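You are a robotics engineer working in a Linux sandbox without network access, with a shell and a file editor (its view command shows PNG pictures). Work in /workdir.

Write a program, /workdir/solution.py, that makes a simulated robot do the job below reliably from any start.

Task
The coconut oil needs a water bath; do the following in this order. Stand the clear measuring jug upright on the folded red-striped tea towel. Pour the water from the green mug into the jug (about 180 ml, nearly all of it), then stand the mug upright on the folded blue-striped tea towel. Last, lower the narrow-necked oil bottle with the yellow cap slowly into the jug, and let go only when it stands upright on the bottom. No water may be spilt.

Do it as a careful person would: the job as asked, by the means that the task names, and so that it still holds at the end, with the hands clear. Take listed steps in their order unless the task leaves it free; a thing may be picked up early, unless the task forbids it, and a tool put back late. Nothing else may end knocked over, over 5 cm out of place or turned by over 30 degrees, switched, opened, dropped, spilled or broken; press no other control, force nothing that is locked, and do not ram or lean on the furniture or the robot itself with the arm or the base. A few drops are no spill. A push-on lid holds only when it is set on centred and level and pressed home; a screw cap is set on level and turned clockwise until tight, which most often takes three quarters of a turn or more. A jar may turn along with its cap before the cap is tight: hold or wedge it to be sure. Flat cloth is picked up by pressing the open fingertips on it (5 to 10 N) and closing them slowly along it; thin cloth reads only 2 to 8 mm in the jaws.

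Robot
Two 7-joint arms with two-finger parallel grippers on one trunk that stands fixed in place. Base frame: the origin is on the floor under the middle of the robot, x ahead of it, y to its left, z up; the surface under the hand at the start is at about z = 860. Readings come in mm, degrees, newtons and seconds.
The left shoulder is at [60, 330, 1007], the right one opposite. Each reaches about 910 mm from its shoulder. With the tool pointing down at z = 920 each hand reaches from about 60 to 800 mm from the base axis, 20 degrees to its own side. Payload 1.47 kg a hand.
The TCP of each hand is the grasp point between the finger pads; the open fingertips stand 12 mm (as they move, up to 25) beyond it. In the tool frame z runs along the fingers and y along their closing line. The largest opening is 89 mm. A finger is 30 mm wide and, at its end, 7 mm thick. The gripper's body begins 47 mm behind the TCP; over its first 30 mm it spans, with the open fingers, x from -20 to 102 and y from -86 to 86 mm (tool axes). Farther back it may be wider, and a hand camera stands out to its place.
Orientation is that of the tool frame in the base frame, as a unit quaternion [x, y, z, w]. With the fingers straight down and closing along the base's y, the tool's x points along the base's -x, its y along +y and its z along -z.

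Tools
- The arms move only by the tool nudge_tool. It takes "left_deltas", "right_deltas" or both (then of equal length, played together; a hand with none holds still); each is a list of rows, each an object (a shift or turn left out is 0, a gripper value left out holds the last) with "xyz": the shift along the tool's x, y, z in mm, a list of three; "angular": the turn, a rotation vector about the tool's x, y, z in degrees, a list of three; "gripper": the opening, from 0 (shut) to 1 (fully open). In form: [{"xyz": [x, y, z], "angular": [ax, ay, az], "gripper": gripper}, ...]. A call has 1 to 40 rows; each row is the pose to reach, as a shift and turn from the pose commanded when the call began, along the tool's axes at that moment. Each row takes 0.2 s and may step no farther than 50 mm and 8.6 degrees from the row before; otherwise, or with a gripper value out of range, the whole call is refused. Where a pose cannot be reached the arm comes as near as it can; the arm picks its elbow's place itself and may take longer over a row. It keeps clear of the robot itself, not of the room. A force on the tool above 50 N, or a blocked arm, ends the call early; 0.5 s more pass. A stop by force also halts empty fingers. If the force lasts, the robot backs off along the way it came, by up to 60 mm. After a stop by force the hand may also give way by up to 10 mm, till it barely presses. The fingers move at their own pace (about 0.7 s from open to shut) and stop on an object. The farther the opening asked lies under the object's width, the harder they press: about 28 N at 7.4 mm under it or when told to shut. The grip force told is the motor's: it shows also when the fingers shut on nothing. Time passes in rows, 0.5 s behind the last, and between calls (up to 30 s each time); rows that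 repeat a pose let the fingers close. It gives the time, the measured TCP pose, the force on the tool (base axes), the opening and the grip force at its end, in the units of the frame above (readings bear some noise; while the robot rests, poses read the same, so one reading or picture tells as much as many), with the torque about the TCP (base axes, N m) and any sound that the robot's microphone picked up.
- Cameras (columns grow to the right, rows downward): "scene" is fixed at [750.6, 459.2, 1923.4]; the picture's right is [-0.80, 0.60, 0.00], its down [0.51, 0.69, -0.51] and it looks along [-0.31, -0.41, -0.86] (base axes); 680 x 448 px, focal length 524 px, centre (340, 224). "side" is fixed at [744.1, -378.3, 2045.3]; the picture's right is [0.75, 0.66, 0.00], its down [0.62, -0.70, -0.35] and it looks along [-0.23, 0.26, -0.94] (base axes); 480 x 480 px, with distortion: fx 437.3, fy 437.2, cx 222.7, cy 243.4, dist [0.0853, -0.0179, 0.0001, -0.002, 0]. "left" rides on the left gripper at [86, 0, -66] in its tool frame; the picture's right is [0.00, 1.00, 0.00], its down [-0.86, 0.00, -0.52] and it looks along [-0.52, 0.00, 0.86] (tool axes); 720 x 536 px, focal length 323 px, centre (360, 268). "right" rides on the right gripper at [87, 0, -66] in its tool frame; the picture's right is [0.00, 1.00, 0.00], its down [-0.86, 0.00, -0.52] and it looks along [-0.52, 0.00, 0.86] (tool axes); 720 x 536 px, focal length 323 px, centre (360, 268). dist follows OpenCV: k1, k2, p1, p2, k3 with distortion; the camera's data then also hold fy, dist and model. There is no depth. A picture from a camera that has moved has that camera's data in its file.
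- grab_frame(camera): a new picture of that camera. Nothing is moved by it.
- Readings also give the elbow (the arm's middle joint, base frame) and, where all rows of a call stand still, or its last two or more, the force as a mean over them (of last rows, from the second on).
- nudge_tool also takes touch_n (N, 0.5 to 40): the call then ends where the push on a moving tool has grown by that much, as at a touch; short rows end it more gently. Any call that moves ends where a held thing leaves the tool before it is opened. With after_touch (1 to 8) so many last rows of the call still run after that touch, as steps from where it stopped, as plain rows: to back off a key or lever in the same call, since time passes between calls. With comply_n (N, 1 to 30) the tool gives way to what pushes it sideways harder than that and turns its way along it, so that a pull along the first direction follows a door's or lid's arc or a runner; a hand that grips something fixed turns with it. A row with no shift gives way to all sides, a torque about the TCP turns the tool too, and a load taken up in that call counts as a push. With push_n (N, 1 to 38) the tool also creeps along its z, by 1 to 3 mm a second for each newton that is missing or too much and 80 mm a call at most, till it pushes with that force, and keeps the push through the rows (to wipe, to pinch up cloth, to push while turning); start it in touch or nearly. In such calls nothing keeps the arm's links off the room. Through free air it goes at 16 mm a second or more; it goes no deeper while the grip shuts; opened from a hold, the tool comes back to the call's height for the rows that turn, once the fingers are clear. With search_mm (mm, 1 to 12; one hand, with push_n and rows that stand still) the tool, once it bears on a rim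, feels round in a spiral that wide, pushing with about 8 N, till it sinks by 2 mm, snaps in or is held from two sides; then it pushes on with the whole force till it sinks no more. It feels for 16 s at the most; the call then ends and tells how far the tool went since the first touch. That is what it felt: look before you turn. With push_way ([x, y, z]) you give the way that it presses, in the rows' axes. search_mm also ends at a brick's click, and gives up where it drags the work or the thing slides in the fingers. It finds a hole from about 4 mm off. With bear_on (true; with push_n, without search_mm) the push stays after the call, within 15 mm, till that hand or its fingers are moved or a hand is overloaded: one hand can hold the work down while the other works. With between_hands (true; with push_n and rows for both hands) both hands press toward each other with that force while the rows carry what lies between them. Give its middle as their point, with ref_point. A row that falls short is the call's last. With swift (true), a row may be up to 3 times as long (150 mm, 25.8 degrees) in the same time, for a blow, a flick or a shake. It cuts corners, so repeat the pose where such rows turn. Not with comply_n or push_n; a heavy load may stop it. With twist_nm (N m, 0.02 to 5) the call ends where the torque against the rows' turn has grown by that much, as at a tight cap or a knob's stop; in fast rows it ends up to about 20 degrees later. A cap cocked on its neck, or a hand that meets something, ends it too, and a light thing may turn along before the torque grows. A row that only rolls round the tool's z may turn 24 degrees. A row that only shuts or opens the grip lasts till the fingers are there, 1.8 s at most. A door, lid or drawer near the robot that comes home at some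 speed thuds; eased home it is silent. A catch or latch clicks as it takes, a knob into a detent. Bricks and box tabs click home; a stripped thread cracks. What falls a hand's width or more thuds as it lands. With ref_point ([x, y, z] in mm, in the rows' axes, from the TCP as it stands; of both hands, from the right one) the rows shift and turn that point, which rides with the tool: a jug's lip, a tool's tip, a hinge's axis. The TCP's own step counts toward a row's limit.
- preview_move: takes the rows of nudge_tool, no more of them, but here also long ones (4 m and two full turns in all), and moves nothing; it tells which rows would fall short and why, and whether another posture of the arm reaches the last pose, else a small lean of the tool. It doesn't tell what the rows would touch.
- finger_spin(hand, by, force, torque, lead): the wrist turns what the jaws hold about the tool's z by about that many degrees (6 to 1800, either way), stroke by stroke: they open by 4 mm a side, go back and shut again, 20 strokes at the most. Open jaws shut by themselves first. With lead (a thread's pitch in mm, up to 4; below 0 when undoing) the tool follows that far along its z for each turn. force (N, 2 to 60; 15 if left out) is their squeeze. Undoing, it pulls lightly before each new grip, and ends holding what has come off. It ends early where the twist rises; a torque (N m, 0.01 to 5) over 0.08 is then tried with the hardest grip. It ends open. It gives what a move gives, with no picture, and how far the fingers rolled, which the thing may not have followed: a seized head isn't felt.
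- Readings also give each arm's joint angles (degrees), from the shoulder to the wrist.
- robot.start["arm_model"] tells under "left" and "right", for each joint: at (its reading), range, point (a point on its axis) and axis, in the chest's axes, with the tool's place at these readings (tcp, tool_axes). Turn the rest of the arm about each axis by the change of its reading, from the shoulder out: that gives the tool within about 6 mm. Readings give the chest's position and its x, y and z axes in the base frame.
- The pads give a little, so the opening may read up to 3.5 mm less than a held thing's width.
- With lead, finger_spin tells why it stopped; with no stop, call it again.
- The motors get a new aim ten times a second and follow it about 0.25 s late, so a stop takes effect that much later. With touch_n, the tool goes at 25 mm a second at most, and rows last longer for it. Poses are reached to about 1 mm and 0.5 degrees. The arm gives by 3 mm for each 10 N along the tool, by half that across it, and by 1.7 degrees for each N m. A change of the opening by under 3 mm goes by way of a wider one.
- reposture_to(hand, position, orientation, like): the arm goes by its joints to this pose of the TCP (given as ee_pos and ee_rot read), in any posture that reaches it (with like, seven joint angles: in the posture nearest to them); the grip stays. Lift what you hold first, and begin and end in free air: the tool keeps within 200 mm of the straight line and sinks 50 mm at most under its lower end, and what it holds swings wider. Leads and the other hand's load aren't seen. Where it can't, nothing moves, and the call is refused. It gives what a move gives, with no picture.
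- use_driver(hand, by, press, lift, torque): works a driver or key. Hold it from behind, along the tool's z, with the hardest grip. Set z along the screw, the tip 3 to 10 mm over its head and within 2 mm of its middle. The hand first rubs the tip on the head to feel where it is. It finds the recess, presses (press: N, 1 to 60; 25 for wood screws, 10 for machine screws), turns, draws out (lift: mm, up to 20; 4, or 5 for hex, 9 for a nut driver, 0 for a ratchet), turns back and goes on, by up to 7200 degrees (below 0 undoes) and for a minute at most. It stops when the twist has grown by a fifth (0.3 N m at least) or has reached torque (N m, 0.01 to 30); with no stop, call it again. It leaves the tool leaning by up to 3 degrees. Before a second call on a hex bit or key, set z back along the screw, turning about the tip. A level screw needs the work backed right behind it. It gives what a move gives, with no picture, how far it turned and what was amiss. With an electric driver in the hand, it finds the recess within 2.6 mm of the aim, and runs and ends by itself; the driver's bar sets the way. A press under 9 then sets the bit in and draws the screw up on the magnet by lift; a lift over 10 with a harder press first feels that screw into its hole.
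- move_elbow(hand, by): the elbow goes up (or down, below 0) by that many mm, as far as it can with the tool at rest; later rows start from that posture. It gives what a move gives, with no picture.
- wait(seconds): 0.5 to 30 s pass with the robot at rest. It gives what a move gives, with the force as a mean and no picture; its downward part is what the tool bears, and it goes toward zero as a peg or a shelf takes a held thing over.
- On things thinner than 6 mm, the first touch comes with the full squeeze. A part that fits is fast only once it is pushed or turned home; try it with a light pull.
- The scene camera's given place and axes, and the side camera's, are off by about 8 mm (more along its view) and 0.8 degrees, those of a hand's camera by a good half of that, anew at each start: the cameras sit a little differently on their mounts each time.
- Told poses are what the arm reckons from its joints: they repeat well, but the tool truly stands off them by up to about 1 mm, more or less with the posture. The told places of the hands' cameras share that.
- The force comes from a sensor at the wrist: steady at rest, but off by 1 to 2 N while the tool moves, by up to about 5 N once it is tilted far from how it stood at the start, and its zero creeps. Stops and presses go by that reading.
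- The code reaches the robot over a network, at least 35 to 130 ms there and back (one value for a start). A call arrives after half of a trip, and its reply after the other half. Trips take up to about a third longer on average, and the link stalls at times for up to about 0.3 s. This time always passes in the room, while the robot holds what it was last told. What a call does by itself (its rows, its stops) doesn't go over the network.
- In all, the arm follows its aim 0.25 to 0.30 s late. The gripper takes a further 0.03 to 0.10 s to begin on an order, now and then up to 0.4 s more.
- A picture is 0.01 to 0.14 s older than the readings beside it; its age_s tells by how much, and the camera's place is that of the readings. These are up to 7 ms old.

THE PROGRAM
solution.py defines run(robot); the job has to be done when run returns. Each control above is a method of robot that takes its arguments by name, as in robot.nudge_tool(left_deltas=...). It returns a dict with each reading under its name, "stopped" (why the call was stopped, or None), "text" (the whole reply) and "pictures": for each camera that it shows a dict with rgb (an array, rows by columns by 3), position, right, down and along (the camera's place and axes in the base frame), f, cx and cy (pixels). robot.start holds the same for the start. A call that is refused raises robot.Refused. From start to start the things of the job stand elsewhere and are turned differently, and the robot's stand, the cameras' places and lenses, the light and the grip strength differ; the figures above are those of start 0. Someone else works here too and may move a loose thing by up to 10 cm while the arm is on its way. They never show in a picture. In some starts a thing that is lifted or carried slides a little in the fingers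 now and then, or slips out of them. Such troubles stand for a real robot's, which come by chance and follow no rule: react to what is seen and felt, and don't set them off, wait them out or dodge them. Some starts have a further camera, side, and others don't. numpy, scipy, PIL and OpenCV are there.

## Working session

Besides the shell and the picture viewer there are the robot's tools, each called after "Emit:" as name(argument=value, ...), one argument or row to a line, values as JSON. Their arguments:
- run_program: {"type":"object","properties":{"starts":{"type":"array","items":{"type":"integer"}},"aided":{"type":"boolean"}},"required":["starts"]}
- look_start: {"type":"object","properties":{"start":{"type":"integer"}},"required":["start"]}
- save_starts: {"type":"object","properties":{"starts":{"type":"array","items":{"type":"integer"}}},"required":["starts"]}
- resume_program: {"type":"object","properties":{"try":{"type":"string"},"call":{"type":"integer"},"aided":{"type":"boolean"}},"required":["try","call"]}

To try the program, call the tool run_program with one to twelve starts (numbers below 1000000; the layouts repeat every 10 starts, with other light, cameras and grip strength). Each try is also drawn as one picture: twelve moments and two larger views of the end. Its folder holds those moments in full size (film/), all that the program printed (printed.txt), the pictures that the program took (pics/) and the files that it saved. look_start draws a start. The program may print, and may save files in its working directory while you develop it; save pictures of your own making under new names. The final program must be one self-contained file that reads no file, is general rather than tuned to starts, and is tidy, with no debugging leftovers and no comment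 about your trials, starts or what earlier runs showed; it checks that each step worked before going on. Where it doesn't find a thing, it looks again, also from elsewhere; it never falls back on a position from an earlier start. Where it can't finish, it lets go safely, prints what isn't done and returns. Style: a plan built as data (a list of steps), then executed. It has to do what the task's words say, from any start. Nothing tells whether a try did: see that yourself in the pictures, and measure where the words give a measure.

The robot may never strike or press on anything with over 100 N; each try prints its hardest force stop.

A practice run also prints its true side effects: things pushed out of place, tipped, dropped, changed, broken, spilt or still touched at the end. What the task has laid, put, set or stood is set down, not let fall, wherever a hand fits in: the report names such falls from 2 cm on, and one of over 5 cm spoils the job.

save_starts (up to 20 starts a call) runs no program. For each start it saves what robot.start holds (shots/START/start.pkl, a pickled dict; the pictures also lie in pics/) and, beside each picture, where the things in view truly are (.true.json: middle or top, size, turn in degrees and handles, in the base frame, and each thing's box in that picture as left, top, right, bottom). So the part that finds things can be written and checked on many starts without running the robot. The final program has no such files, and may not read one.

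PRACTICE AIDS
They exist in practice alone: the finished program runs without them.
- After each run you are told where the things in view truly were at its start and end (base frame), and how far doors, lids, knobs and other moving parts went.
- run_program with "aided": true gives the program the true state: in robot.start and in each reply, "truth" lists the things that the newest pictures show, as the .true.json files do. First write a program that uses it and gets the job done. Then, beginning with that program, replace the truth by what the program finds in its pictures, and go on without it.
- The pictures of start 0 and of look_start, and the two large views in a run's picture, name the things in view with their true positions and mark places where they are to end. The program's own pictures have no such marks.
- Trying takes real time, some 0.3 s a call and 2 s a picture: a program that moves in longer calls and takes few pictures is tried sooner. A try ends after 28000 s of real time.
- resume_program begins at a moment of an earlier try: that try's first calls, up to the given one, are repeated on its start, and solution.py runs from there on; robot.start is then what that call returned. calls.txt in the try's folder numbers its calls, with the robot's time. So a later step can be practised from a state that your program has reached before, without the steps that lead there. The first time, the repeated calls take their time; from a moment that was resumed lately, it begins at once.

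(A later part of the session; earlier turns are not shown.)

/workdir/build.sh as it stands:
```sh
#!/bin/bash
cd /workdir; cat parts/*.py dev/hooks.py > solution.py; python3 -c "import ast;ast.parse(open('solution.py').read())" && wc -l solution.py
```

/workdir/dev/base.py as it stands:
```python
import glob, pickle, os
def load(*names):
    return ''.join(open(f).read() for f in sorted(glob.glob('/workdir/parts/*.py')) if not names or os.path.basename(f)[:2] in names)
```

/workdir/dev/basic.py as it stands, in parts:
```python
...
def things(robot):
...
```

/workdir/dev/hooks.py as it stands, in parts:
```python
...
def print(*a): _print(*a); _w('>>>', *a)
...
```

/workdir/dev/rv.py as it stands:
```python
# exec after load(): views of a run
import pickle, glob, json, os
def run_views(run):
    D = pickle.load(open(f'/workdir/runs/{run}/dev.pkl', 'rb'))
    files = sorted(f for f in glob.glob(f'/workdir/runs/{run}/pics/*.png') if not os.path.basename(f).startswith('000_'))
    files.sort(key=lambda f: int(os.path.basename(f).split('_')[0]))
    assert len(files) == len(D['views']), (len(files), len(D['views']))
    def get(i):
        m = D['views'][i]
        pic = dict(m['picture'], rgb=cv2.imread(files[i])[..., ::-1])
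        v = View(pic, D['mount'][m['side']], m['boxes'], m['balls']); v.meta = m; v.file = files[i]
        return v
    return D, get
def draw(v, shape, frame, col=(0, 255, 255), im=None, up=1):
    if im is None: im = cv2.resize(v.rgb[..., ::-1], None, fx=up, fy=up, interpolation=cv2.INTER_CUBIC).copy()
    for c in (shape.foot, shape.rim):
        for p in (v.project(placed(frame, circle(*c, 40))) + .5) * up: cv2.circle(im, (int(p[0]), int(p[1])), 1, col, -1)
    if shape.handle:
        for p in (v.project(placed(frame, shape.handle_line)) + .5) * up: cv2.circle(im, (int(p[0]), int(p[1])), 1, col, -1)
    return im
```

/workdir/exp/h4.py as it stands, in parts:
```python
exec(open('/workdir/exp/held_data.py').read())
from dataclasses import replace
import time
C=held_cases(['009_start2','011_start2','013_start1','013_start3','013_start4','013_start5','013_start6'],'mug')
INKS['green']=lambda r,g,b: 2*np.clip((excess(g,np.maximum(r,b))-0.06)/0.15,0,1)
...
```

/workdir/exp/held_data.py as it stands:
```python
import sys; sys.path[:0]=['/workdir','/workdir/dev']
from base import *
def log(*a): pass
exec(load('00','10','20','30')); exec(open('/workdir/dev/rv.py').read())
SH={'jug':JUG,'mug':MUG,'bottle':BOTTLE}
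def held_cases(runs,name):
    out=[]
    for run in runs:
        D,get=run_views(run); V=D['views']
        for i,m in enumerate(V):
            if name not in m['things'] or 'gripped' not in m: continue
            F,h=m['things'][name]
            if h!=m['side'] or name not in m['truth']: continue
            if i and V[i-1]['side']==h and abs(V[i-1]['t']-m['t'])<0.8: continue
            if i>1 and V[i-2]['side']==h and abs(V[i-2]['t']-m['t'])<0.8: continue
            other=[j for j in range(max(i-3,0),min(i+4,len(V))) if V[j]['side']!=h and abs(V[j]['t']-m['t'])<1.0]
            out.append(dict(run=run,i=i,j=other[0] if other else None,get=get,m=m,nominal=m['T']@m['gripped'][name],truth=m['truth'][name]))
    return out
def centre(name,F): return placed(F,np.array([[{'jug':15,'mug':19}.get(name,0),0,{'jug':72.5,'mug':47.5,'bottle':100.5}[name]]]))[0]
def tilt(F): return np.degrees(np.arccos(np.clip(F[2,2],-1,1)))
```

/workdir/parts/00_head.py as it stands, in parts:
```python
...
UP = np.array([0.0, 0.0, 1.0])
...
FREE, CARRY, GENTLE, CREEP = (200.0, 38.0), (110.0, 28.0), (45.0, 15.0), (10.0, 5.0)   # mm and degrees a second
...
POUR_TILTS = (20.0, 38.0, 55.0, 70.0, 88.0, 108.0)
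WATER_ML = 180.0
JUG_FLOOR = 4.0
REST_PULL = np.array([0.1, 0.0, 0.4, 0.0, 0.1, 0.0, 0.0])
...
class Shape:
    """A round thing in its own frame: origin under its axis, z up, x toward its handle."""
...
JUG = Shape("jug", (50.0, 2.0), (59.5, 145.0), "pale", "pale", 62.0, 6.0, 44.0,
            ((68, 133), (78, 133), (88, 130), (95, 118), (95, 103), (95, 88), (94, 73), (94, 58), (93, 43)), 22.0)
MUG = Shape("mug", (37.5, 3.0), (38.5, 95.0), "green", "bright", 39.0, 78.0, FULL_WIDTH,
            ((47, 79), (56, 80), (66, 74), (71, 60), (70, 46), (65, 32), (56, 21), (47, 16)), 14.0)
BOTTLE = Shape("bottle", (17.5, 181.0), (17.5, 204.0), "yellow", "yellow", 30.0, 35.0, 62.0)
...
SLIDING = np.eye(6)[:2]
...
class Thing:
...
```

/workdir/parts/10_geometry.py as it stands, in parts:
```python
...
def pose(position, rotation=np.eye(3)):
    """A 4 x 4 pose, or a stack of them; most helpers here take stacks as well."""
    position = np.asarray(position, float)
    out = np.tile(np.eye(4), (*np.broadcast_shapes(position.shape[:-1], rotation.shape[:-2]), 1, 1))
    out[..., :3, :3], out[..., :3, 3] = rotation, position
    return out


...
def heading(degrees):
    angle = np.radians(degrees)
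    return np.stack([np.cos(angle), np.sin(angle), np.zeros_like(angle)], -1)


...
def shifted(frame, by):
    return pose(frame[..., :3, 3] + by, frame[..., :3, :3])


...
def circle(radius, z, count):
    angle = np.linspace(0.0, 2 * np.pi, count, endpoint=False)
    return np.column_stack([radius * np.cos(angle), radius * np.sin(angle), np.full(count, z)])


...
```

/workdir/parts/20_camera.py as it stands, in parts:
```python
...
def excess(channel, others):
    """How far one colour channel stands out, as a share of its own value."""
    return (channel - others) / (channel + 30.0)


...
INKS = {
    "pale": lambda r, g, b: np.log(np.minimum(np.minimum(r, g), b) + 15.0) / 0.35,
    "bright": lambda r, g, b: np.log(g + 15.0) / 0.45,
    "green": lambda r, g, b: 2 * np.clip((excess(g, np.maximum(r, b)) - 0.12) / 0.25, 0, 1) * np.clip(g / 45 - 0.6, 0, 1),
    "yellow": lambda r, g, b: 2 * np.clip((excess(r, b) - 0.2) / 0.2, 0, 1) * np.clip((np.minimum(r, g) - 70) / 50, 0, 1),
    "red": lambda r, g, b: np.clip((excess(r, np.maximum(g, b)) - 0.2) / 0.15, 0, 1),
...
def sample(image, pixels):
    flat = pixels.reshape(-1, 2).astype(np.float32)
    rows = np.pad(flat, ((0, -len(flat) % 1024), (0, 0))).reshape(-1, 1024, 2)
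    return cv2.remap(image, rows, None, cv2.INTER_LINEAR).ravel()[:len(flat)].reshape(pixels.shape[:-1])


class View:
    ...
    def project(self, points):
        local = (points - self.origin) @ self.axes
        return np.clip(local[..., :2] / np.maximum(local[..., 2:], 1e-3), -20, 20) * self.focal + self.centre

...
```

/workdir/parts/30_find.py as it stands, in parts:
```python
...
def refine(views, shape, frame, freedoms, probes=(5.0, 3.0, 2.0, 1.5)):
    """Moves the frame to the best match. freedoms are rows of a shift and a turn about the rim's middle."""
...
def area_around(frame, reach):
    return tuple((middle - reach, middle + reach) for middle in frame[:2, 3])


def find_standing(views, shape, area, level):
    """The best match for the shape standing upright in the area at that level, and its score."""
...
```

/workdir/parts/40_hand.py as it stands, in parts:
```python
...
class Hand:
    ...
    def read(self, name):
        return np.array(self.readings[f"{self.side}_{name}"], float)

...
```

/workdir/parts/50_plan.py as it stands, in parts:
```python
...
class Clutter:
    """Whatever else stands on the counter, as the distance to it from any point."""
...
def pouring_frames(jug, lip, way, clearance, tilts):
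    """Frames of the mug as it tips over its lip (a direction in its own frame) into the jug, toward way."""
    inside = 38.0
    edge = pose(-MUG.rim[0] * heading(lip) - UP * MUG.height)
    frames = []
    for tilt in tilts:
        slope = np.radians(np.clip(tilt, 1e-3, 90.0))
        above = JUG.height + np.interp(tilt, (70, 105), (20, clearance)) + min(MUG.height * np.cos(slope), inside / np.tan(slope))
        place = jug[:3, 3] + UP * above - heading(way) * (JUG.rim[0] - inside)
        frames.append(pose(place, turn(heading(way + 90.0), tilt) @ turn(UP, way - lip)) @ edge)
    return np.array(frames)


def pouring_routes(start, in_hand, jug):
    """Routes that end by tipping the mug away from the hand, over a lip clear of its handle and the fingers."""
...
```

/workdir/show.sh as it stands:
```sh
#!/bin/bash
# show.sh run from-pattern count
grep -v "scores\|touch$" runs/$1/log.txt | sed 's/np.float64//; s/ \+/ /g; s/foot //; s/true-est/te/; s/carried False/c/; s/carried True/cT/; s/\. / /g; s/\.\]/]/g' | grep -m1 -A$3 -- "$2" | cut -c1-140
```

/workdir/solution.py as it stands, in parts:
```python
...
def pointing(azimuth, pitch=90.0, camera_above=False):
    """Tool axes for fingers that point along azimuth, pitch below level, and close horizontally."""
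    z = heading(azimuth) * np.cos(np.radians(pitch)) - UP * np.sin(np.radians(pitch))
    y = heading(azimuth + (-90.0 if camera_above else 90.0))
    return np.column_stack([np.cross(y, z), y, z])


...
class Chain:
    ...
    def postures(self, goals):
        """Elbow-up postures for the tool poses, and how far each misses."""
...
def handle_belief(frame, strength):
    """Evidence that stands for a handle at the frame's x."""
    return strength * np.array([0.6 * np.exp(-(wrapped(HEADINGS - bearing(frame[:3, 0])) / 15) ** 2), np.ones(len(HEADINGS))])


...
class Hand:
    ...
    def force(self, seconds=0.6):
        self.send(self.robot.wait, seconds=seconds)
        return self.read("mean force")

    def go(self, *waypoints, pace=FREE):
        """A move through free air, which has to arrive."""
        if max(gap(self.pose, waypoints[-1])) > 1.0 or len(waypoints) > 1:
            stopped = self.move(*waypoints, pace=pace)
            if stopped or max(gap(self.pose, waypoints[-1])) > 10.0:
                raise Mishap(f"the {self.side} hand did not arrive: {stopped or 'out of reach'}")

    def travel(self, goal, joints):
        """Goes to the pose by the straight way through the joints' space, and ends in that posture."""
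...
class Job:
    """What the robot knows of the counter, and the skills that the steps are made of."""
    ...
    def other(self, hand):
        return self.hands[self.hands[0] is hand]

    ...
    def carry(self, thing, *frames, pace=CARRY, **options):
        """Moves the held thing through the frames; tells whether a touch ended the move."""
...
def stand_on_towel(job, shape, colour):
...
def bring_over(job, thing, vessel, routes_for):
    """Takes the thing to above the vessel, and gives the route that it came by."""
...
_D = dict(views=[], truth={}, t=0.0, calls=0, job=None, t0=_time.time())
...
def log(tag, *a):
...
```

```bash
cd /workdir; cat > exp/h5.py <<'EOF'
exec(open('/workdir/exp/held_data.py').read())
from dataclasses import replace
variants={'old':(INKS['green'],MUG),
 'len':(lambda r,g,b: 2*np.clip((excess(g,np.maximum(r,b))-0.06)/0.15,0,1),replace(MUG,foot=(38.0,2.0),rim=(39.5,95.0))),
 'mid':(lambda r,g,b: 2*np.clip((excess(g,np.maximum(r,b))-0.09)/0.18,0,1),replace(MUG,foot=(38.0,2.0),rim=(39.5,95.0)))}
R={k:[] for k in variants}; info=[]
for run in ['013_start0','013_start1','013_start3','013_start4','013_start5','013_start6']:
    D,get=run_views(run)
    for i,m in enumerate(D['views']):
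        if 'mug' not in m['truth'] or ('mug' in m['things'] and m['things']['mug'][1]) or m['truth']['mug'][2]>1: continue
        if i<16 and i%8 not in (0,1,4,5): continue
        t=m['truth']['mug']; F=pose(t[0]); v=get(i)
        px=v.project(t[0]+50*UP); d=np.linalg.norm(v.origin-t[0]-50*UP)
        if not(40<px[0]<680 and 40<px[1]<500) or d>650 or sample(v.clear,px[None])[0]<.5: continue
        info.append((run[-1],i,round(d)))
        for k,(ink,sh) in variants.items():
            INKS['green']=ink; v.inks={}
            f,s=find_standing([v],sh,area_around(shifted(F,[31,-22,0]),135),t[0][2])
            _,s2=refine([v],sh,shifted(F,[60,40,0]),SLIDING)
            R[k].append([*(f[:2,3]-t[0][:2]),s,s2])
for n,inf in enumerate(info):
    if inf[2]<230 or min(R[k][n][2] for k in R)<.5 or max(np.hypot(*R[k][n][:2]) for k in R)>6: print(inf,*[f"| {k} {np.array(R[k][n][:2]).round()} {R[k][n][2]:.2f} ({R[k][n][3]:.2f})" for k in R])
for k in R:
    X=np.array(R[k]); print(k,len(X),np.median(np.hypot(X[:,0],X[:,1])),np.percentile(np.hypot(X[:,0],X[:,1]),90),np.percentile(X[:,2],[0,10,50]),X[:,3].max())
EOF
python3 exp/h5.py
```

```text
('0', 31, 138) | old [-2.  1.] 0.42 (0.08) | len [-2.  2.] 0.64 (0.08) | mid [-2.  2.] 0.64 (0.08)
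('0', 39, 139) | old [-1.  2.] 0.37 (0.09) | len [-1.  2.] 0.58 (0.09) | mid [-1.  2.] 0.57 (0.09)
('0', 47, 139) | old [-1.  1.] 0.40 (0.09) | len [-2.  0.] 0.64 (0.03) | mid [-1.  0.] 0.64 (0.03)
('0', 55, 140) | old [-1.  2.] 0.36 (0.08) | len [-1.  1.] 0.63 (0.08) | mid [-1.  1.] 0.63 (0.04)
('0', 63, 139) | old [-2.  2.] 0.30 (0.08) | len [-2.  1.] 0.61 (0.09) | mid [-2.  3.] 0.57 (0.08)
('0', 71, 139) | old [-1.  2.] 0.39 (0.08) | len [-1.  0.] 0.64 (0.07) | mid [-1.  0.] 0.63 (0.07)
('1', 31, 131) | old [-0.  3.] 0.40 (0.01) | len [0. 3.] 0.50 (0.01) | mid [0. 3.] 0.49 (0.00)
('1', 47, 260) | old [-1.  1.] 0.50 (0.21) | len [-2.  1.] 0.65 (0.20) | mid [-2.  1.] 0.64 (0.20)
('1', 48, 160) | old [-2.  1.] 0.55 (0.07) | len [-3.  1.] 0.73 (0.08) | mid [-3.  1.] 0.72 (0.08)
('1', 57, 245) | old [-2.  1.] 0.42 (0.28) | len [-3.  0.] 0.52 (0.26) | mid [-3.  0.] 0.50 (0.21)
('1', 72, 515) | old [-0.  1.] 0.49 (0.04) | len [1. 1.] 0.63 (0.04) | mid [1. 1.] 0.57 (0.04)
('3', 22, 493) | old [-2. -0.] 0.50 (0.02) | len [-3. -1.] 0.70 (0.04) | mid [-2. -1.] 0.66 (0.02)
('3', 24, 493) | old [-2.  0.] 0.50 (0.02) | len [-3. -1.] 0.69 (0.04) | mid [-3. -1.] 0.66 (0.02)
('3', 27, 493) | old [-2. -1.] 0.49 (0.02) | len [-3. -1.] 0.70 (0.05) | mid [-3. -1.] 0.66 (0.03)
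('3', 31, 147) | old [ 1. -3.] 0.59 (0.06) | len [ 1. -2.] 0.68 (0.22) | mid [ 1. -2.] 0.68 (0.21)
('3', 44, 153) | old [-1.  0.] 0.56 (0.10) | len [-1.  0.] 0.64 (0.08) | mid [-2.  0.] 0.64 (-0.00)
('3', 51, 237) | old [-0.  1.] 0.45 (0.18) | len [-1.  2.] 0.57 (0.22) | mid [-0.  2.] 0.51 (0.22)
('3', 66, 478) | old [0. 2.] 0.35 (0.01) | len [1. 2.] 0.55 (0.17) | mid [1. 2.] 0.47 (0.17)
('3', 69, 506) | old [1. 2.] 0.47 (0.07) | len [2. 3.] 0.66 (0.07) | mid [2. 3.] 0.58 (0.07)
('4', 31, 137) | old [-2. -1.] 0.74 (-0.00) | len [-2. -0.] 0.79 (0.14) | mid [-2. -0.] 0.78 (0.14)
('5', 31, 150) | old [ 0. -0.] 0.40 (0.09) | len [ 0. -0.] 0.56 (0.10) | mid [ 0. -0.] 0.56 (0.10)
('5', 39, 151) | old [ 1. -1.] 0.46 (0.09) | len [ 0. -0.] 0.56 (0.09) | mid [ 0. -0.] 0.56 (0.09)
('5', 52, 153) | old [1. 0.] 0.26 (0.14) | len [-1.  0.] 0.47 (0.12) | mid [-1.  0.] 0.47 (0.12)
('5', 60, 152) | old [ 1. -0.] 0.33 (0.15) | len [-1. -0.] 0.47 (0.13) | mid [-1. -0.] 0.47 (0.13)
('5', 68, 152) | old [ 0. -0.] 0.26 (0.15) | len [-1. -0.] 0.47 (0.15) | mid [-1. -0.] 0.47 (0.13)
('5', 76, 152) | old [ 1. -0.] 0.28 (0.17) | len [-1. -0.] 0.47 (0.15) | mid [-1. -0.] 0.47 (0.13)
('5', 84, 153) | old [ 1. -0.] 0.28 (0.17) | len [-0. -0.] 0.47 (0.16) | mid [-0. -0.] 0.47 (0.16)
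('5', 92, 153) | old [ 1. -0.] 0.30 (0.13) | len [-0. -0.] 0.47 (0.14) | mid [-0. -0.] 0.47 (0.14)
('6', 17, 476) | old [0. 0.] 0.47 (0.17) | len [-1. -1.] 0.71 (0.18) | mid [-1. -1.] 0.64 (0.18)
('6', 22, 476) | old [0. 0.] 0.47 (0.17) | len [-1. -1.] 0.73 (0.18) | mid [-1. -1.] 0.64 (0.17)
('6', 24, 476) | old [0. 0.] 0.47 (0.16) | len [-1. -1.] 0.73 (0.19) | mid [-1. -1.] 0.64 (0.18)
('6', 27, 476) | old [0. 0.] 0.47 (0.17) | len [-1. -1.] 0.73 (0.18) | mid [-1. -1.] 0.65 (0.17)
('6', 31, 134) | old [-0.  1.] 0.47 (0.04) | len [-1.  1.] 0.57 (0.08) | mid [-1.  1.] 0.57 (0.08)
('6', 44, 147) | old [ 2. -1.] 0.32 (0.16) | len [ 1. -1.] 0.55 (0.14) | mid [ 1. -1.] 0.55 (0.14)
('6', 52, 145) | old [ 2. -1.] 0.44 (0.16) | len [ 1. -1.] 0.54 (0.13) | mid [ 1. -1.] 0.54 (0.14)
old 117 1.6985287751462874 2.723963986164764 [0.25541636 0.39486068 0.69730307] 0.28274692815581437
len 117 1.6278820596100614 3.4304925510820774 [0.46691743 0.55927793 0.71559776] 0.2564902940260557
mid 117 1.5264337522473121 2.8985240993309307 [0.46517403 0.5536138  0.7373436 ] 0.22450331447503624
```

```bash
cd /workdir; python3 - <<'EOF'
import re
p='parts/20_camera.py'; s=open(p).read()
old=s[s.index('    "green": lambda'):s.index('    "yellow": lambda')]
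s=s.replace(old,'    "green": lambda r, g, b: 2 * np.clip((excess(g, np.maximum(r, b)) - 0.09) / 0.18, 0, 1),\n')
open(p,'w').write(s)
p='parts/00_head.py'; s=open(p).read()
s=s.replace('MUG = Shape("mug", (37.5, 3.0), (38.5, 95.0), "green", "bright", 39.0,','MUG = Shape("mug", (38.0, 2.0), (39.5, 95.0), "green", "bright", 39.5,')
open(p,'w').write(s)
EOF
cat > exp/h6.py <<'EOF'
exec(open('/workdir/exp/held_data.py').read())
C=held_cases(['013_start1','013_start3'],'bottle')
ims=[]
for c in C:
    v=c['get'](c['i']); F=c['nominal']; print(c['run'],c['i'],(c['truth'][3]-centre('bottle',F)).round(),c['truth'][2])
    ink=v.ink('yellow',0.7)
    im2=cv2.cvtColor((ink*120*(0.3+0.7*v.clear)+30*(1-v.clear)).clip(0,255).astype('u1'),cv2.COLOR_GRAY2BGR)
    ims.append(np.vstack([draw(v,BOTTLE,F)[200:,240:480],draw(v,BOTTLE,F,(0,0,255),im=im2)[200:,240:480]]))
cv2.imwrite('/workdir/viz/a.png',np.hstack(ims))
EOF
python3 exp/h6.py
```

```text
013_start1 63 [-0. -1. -1.] 0
013_start1 65 [-1. -0. -1.] 0
013_start1 67 [-1. -0. -1.] 0
013_start1 69 [-1. -1. -1.] 0
013_start3 57 [-1. -1.  0.] 1
013_start3 59 [-2.  0. -0.] 1
013_start3 61 [-2. -0. -0.] 1
013_start3 63 [-2. -0. -0.] 1
```

View /workdir/viz/a.png

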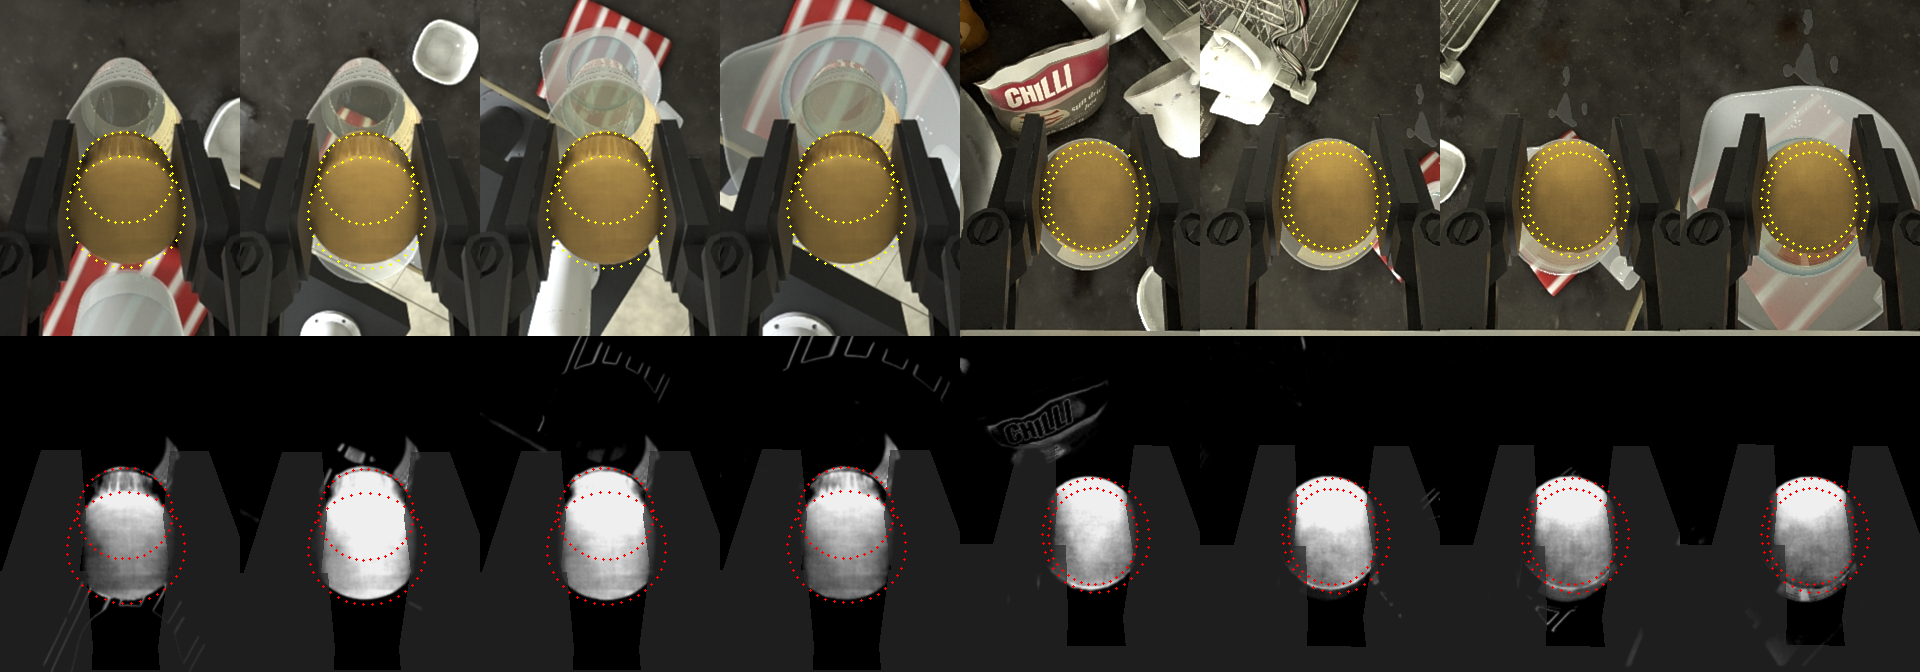

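```bash
cd /workdir; cat runs/013_start3/printed.txt; ./show.sh 013_start3 "grasp right mug" 26 | grep -v handle; cat > exp/h7.py <<'EOF'
exec(open('/workdir/exp/held_data.py').read())
D,get=run_views('013_start3')
ims=[(255*(get(i).rgb[...,::-1]/255.)**.7).astype('u1') for i in (35,36,61,62,68,69)]
cv2.imwrite('/workdir/viz/a.png',cv2.resize(np.vstack([np.hstack(ims[:3]),np.hstack(ims[3:])]),None,fx=.9,fy=.9))
EOF
python3 exp/h7.py
```

```text
All is done.
real 933 cpu 26
[143s #85 v30] grasp right mug 16 7.58 [ 407.7 -501 932.3] az 66 pitch 55 ((180.0), 120, 22.0) 
[154s #90 v31] spot mug [ 407.5 -502.6 860 ] yaw 0 0.68 ERR [ 0.5 -1.8 0 ]
[158s #93 v32] spot mug [ 407.6 -503.4 860 ] yaw 0 0.59 ERR [ 0.6 -2.6 0 ]
[167s #97 v32] closed 77.10 28.5 [ 0.3 -0.8 -0.9] [ 0.2 -0 0.1] 
[168s #98 v32] c 77.10 mug [ 407 -503 885] tilt 0 | te [ 1.2 1.3 -0.2] tilt 0 
[170s #99 v32] weight [-0.2 0.1 4.9] [0.2 0 0.1] 
[170s #100 v33] grip mug [ 407 -503 885] tilt 0 | te [ 1.1 1.3 -0.1] tilt 0 0.00 0.53 
[170s #101 v34] spot jug [ 446.1 -187.3 877 ] yaw 0 0.71 ERR [-0.5 2.1 0 ]
[170s #101 v34] carry 7.47 ((180.0), 120, 22.0) 903.00 
[175s #102 v34] c 77.10 mug [ 436 -394 1048] tilt 0 | te [-0.1 2 0.6] tilt 0 
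[175s #103 v35] grip mug [ 436 -394 1047] tilt 0 | te [-0.1 2 1.6] tilt 0 1.00 0.41 
[178s #104 v35] c 77.10 mug [ 476 -238 1048] tilt 0 | te [-0.5 1.9 0.8] tilt 0 
[178s #106 v37] spot jug [ 447 -189.4 877 ] yaw 0 0.64 ERR [ 0.4 -0 0 ]
[178s #107 v38] grip mug [ 476 -238 1048] tilt 0 | te [-0.5 1.9 0.8] tilt 0 1.00 0.28 
[180s #108 v38] c 77.10 mug [ 477 -241 1043] tilt 0 | te [-1.3 1.9 1 ] tilt 0 
[185s #110 v38] c 77.10 mug [ 503 -286 1039] tilt 38 | te [-1.6 2.5 -0.3] tilt 38 
[189s #111 v38] c 77.10 mug [ 497 -275 1110] tilt 108 | te [-0.4 0.9 -1.6] tilt 108 
[192s #112 v38] pouring [-3.2 0.1 1.7] 
[197s #113 v38] c 77.10 mug [ 477 -242 1041] tilt 0 | te [-1.2 2.1 1.1] tilt 0 
[200s #114 v38] poured [(189.60244648318042)] 
[204s #115 v38] c 77.10 mug [ 436 -394 903] tilt 0 | te [-0.2 2.6 0.5] tilt 0 
[204s #115 v38] STEP stand the mug on the blue towel 
[204s #116 v39] grip mug [ 436 -394 903] tilt 0 | te [-0.2 2.6 0.5] tilt 0 1.00 0.36 
```

View /workdir/viz/a.png

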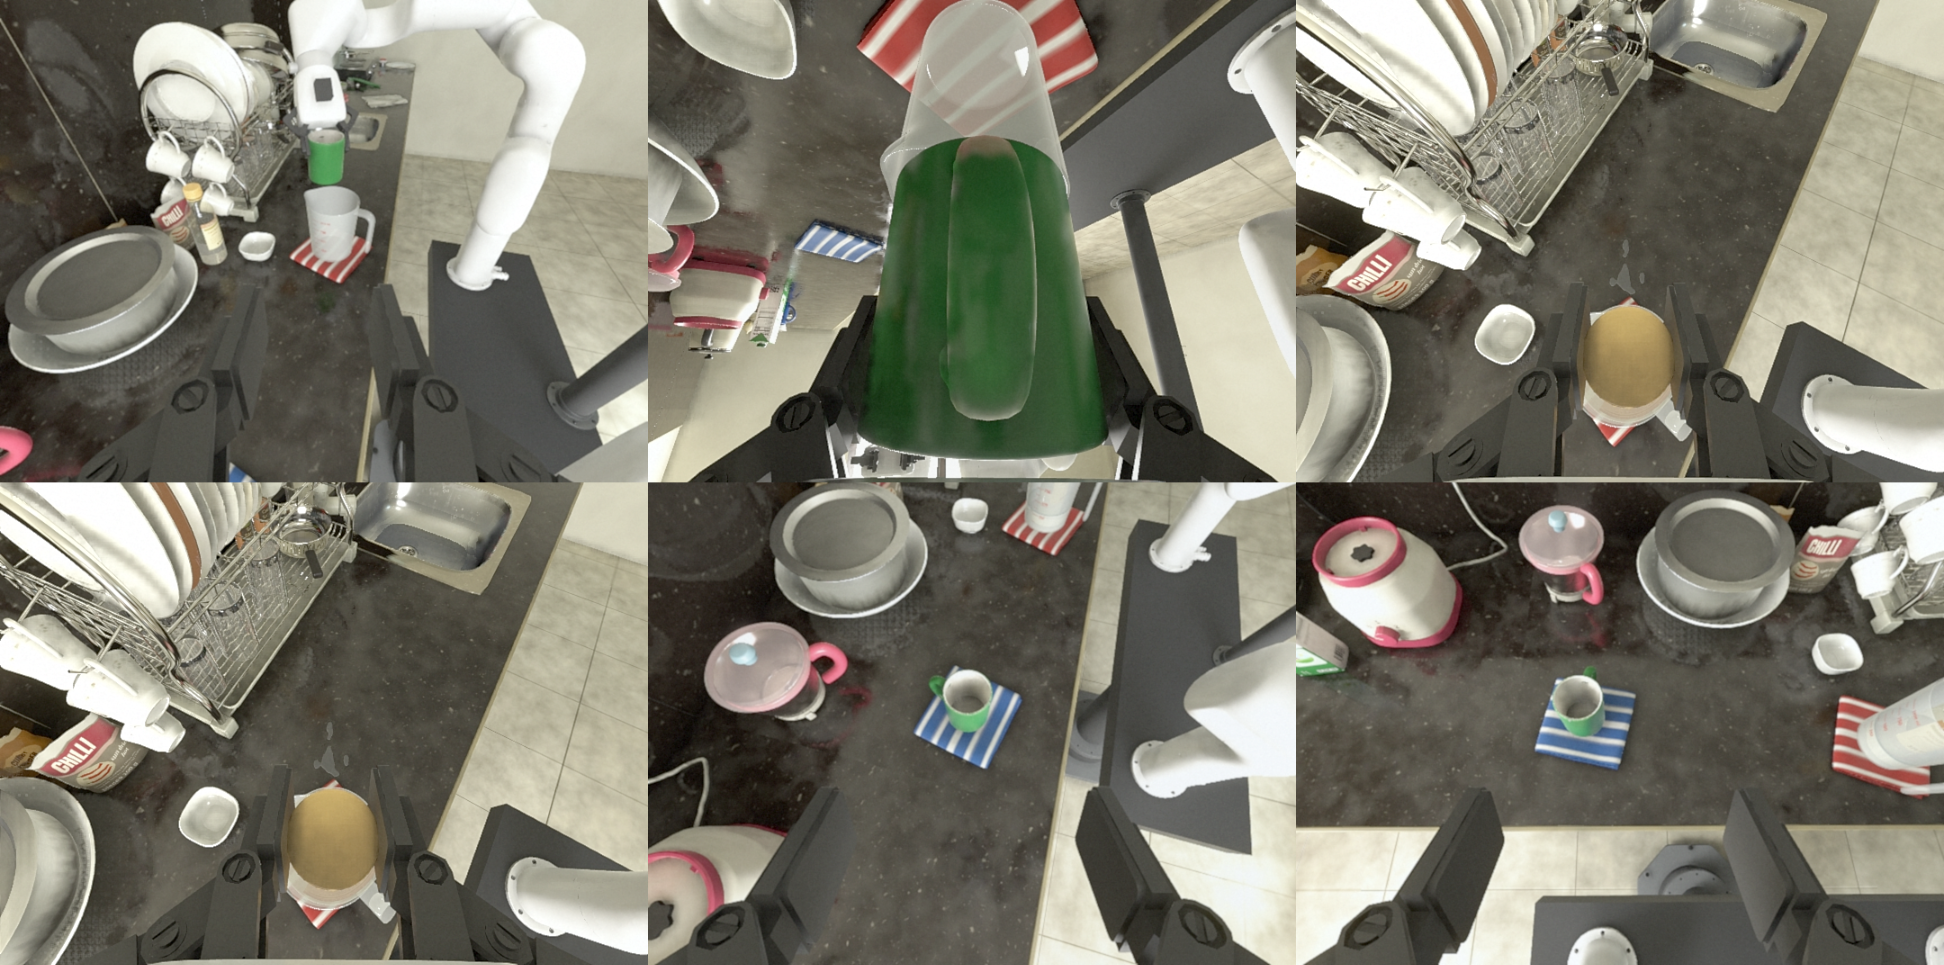

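```bash
cd /workdir; cat > exp/puddle.py <<'EOF'
exec(open('/workdir/exp/held_data.py').read())
def plan_view(v,c,way,u=(-260,120),w=(-110,110),k=2.0,z=860):
    U,W=np.meshgrid(np.arange(*u,1/k),np.arange(w[1],w[0],-1/k))
    P=np.r_[c[:2],z]+U[...,None]*heading(way)+W[...,None]*heading(way+90.)
    px=v.project(P); im=cv2.remap((255*(v.rgb[...,::-1]/255.)**.7).astype('u1'),px[...,0].astype('f4'),px[...,1].astype('f4'),cv2.INTER_CUBIC)
    for a in range(-250,120,50): cv2.circle(im,(int((a-u[0])*k),int((w[1]-0)*k)),2,(0,255,255) if a else (0,0,255),-1)
    return im
if __name__=='__main__':
    ims=[]
    for run,way,idx in (('013_start3',120.,(59,63)),('013_start1',100.,(69,73))):
        D,get=run_views(run)
        ims.append(np.hstack([plan_view(get(i),D['views'][i]['truth']['jug'][0],way) for i in idx]))
    cv2.imwrite('/workdir/viz/a.png',np.vstack(ims))
EOF
python3 exp/puddle.py; ls exp; cat exp/e2.py
```

```text
e1.py
e2.py
e3.py
grips.py
h1.py
h2.py
h3.py
h4.py
h5.py
h6.py
h7.py
held_data.py
puddle.py
RATE = 32.0
def _exp(robot):
    job = Job(robot)
    mug, jug = job.things[MUG], job.things[JUG]
    hand = mug.holder; left = job.other(hand)
    hand.force()
    way, _, choice = bring_over(job, mug, jug, lambda start, in_hand: pouring_routes(start, in_hand, jug.frame))
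    frames = pouring_frames(jug.frame, *choice, (0.0, *POUR_TILTS))
    job.carry(mug, frames[0], pace=GENTLE)
    full = hand.force(1.0)
    job.carry(mug, *frames[1:3], pace=CARRY)
    log('before', hand.force() - full)
    job.carry(mug, *frames[3:], pace=(150.0, RATE))
    log('pouring', hand.force(2.0) - full)
    job.carry(mug, *frames[-2::-1])
    log('poured', (hand.force(1.0) - full)[2] / 0.00981)
    job.view(hand)
    job.carry(mug, *way[:1:-1])
    job.view(hand); job.carry(mug, shifted(mug.now, (70, 0, 100))); job.view(hand); robot.grab_frame(camera='scene')
_run = _exp
_run2 = run
def run(robot):
    _restore(robot, '009_start2', 32); _run2(robot)
```

View /workdir/viz/a.png

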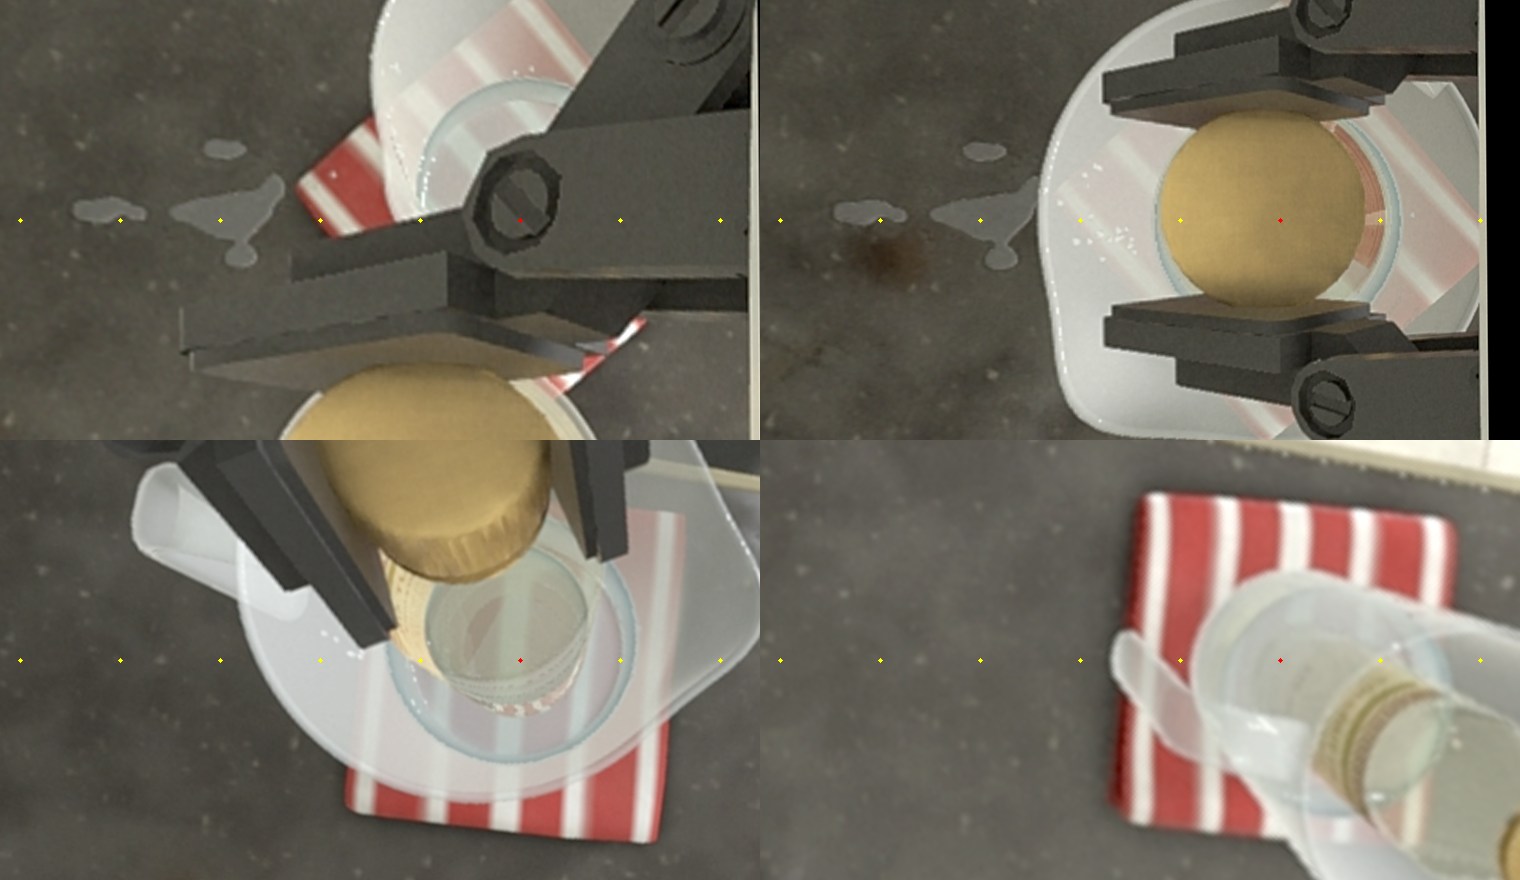

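```bash
cd /workdir; sed -n 105,116p runs/013_start3/calls.txt | cut -c1-150; sed -n 137,143p runs/013_start1/calls.txt | cut -c1-150
python3 - <<'EOF'
p='/workdir/parts/50_plan.py'; s=open(p).read()
s=s.replace("    inside = 38.0\n","    inside = POUR_INSIDE\n")
open(p,'w').write(s)
p='/workdir/parts/00_head.py'; s=open(p).read()
s=s.replace("WATER_ML = 180.0\n","POUR_INSIDE = 38.0   # how far the mug's lip is inside the jug's rim\nWATER_ML = 180.0\n")
open(p,'w').write(s)
EOF
cat > exp/e4.py <<'EOF'

import os as _os
def _ticket():
    for n in range(1000):
        try: _os.mkdir(f'/workdir/exp/tickets/{n}'); return n
        except FileExistsError: pass
VARIANTS = eval(open('/workdir/exp/variants.txt').read())
def _exp(robot):
    global POUR_INSIDE
    V = VARIANTS[_ticket() % len(VARIANTS)]; print('VARIANT', V)
    POUR_INSIDE = V['inside']
    D = _pk.load(open('/workdir/runs/013_start3/dev.pkl', 'rb')); m = D['views'][16]
    job = Job(robot)
    job.towels = dict(m['towels']); job.clutter = Clutter(D['points']); job.nearest = 424.0
    for sh in (JUG, MUG, BOTTLE):
        job.things[sh] = x = Thing(sh, m['things'][sh.name][0]); x.evidence = handle_belief(x.frame, 3.0)
    real_view = Job.view
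    Job.locate = lambda *a, **k: 0.0; Job.check_grip = lambda *a, **k: 0.0; Job.locate_towel = lambda *a: False
    Job.view = lambda *a: None
    for hand in job.hands:
        goal = pose((400.0, hand.outward * 380, 1290.0), pointing(0.0, 60.0, True))
        hand.travel(goal, hand.chain.postures(goal[None])[0][0])
    stand_on_towel(job, JUG, 'red')
    mug, jug = job.things[MUG], job.things[JUG]
    way, _, choice = bring_over(job, mug, jug, lambda start, in_hand: pouring_routes(start, in_hand, jug.frame))
    hand = mug.holder
    tilts = (0., 15., V['start'], 45., 60., 75., 90., V.get('end', 108.))
    frames = pouring_frames(jug.frame, *choice[:2], V.get('clear', choice[2]), tilts)
    job.carry(mug, frames[0], pace=GENTLE); real_view(job, hand)
    log('at', mug, choice)
    full = hand.force(1.5)
    job.carry(mug, *frames[1:3]); t0 = _D['t']
    job.carry(mug, *frames[3:], pace=(400.0, V['rate']), **({'swift': True} if V['rate'] > 42 else {})); log('took', _D['t'] - t0)
    hand.force(2.5); real_view(job, hand); log('tipped', mug)
    job.carry(mug, *frames[-2::-1])
    print('poured', (hand.force(1.5) - full)[2] / 0.00981)
    job.carry(mug, *way[:2:-1])
    job.carry(mug, shifted(mug.now, (0, -130, 0)))
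    left = job.other(hand)
    goal = pose(jug.frame[:3, 3] + (-60, 10, 330), pointing(-75.0, 55.0, True))
    left.travel(goal, left.chain.postures(goal[None])[0][0]); real_view(job, left)
    left.go(shifted(left.pose, (0, -70, 0))); real_view(job, left)
_run = _exp
EOF
cat > exp/variants.txt <<'EOF'
[dict(rate=32,inside=38,start=38.),dict(rate=42,inside=38,start=30.),dict(rate=60,inside=38,start=30.),dict(rate=85,inside=38,start=30.),dict(rate=42,inside=56,start=30.),dict(rate=60,inside=50,start=30.)]
EOF
rm -rf exp/tickets; mkdir -p exp/tickets; ./build.sh; cat exp/e4.py >> solution.py
```

```text
105 178.0 s grab_frame
106 178.1 s grab_frame
107 178.3 s grab_frame
108 180.0 s nudge_tool
109 182.6 s wait
110 185.3 s nudge_tool
111 188.8 s nudge_tool
112 191.9 s wait
113 197.1 s nudge_tool
114 199.7 s wait
115 203.9 s nudge_tool
116 204.1 s grab_frame
137 233.4 s nudge_tool
138 235.9 s wait
139 238.6 s nudge_tool
140 242.0 s nudge_tool
141 245.1 s wait
142 250.3 s nudge_tool
143 252.9 s wait
1381 solution.py
```

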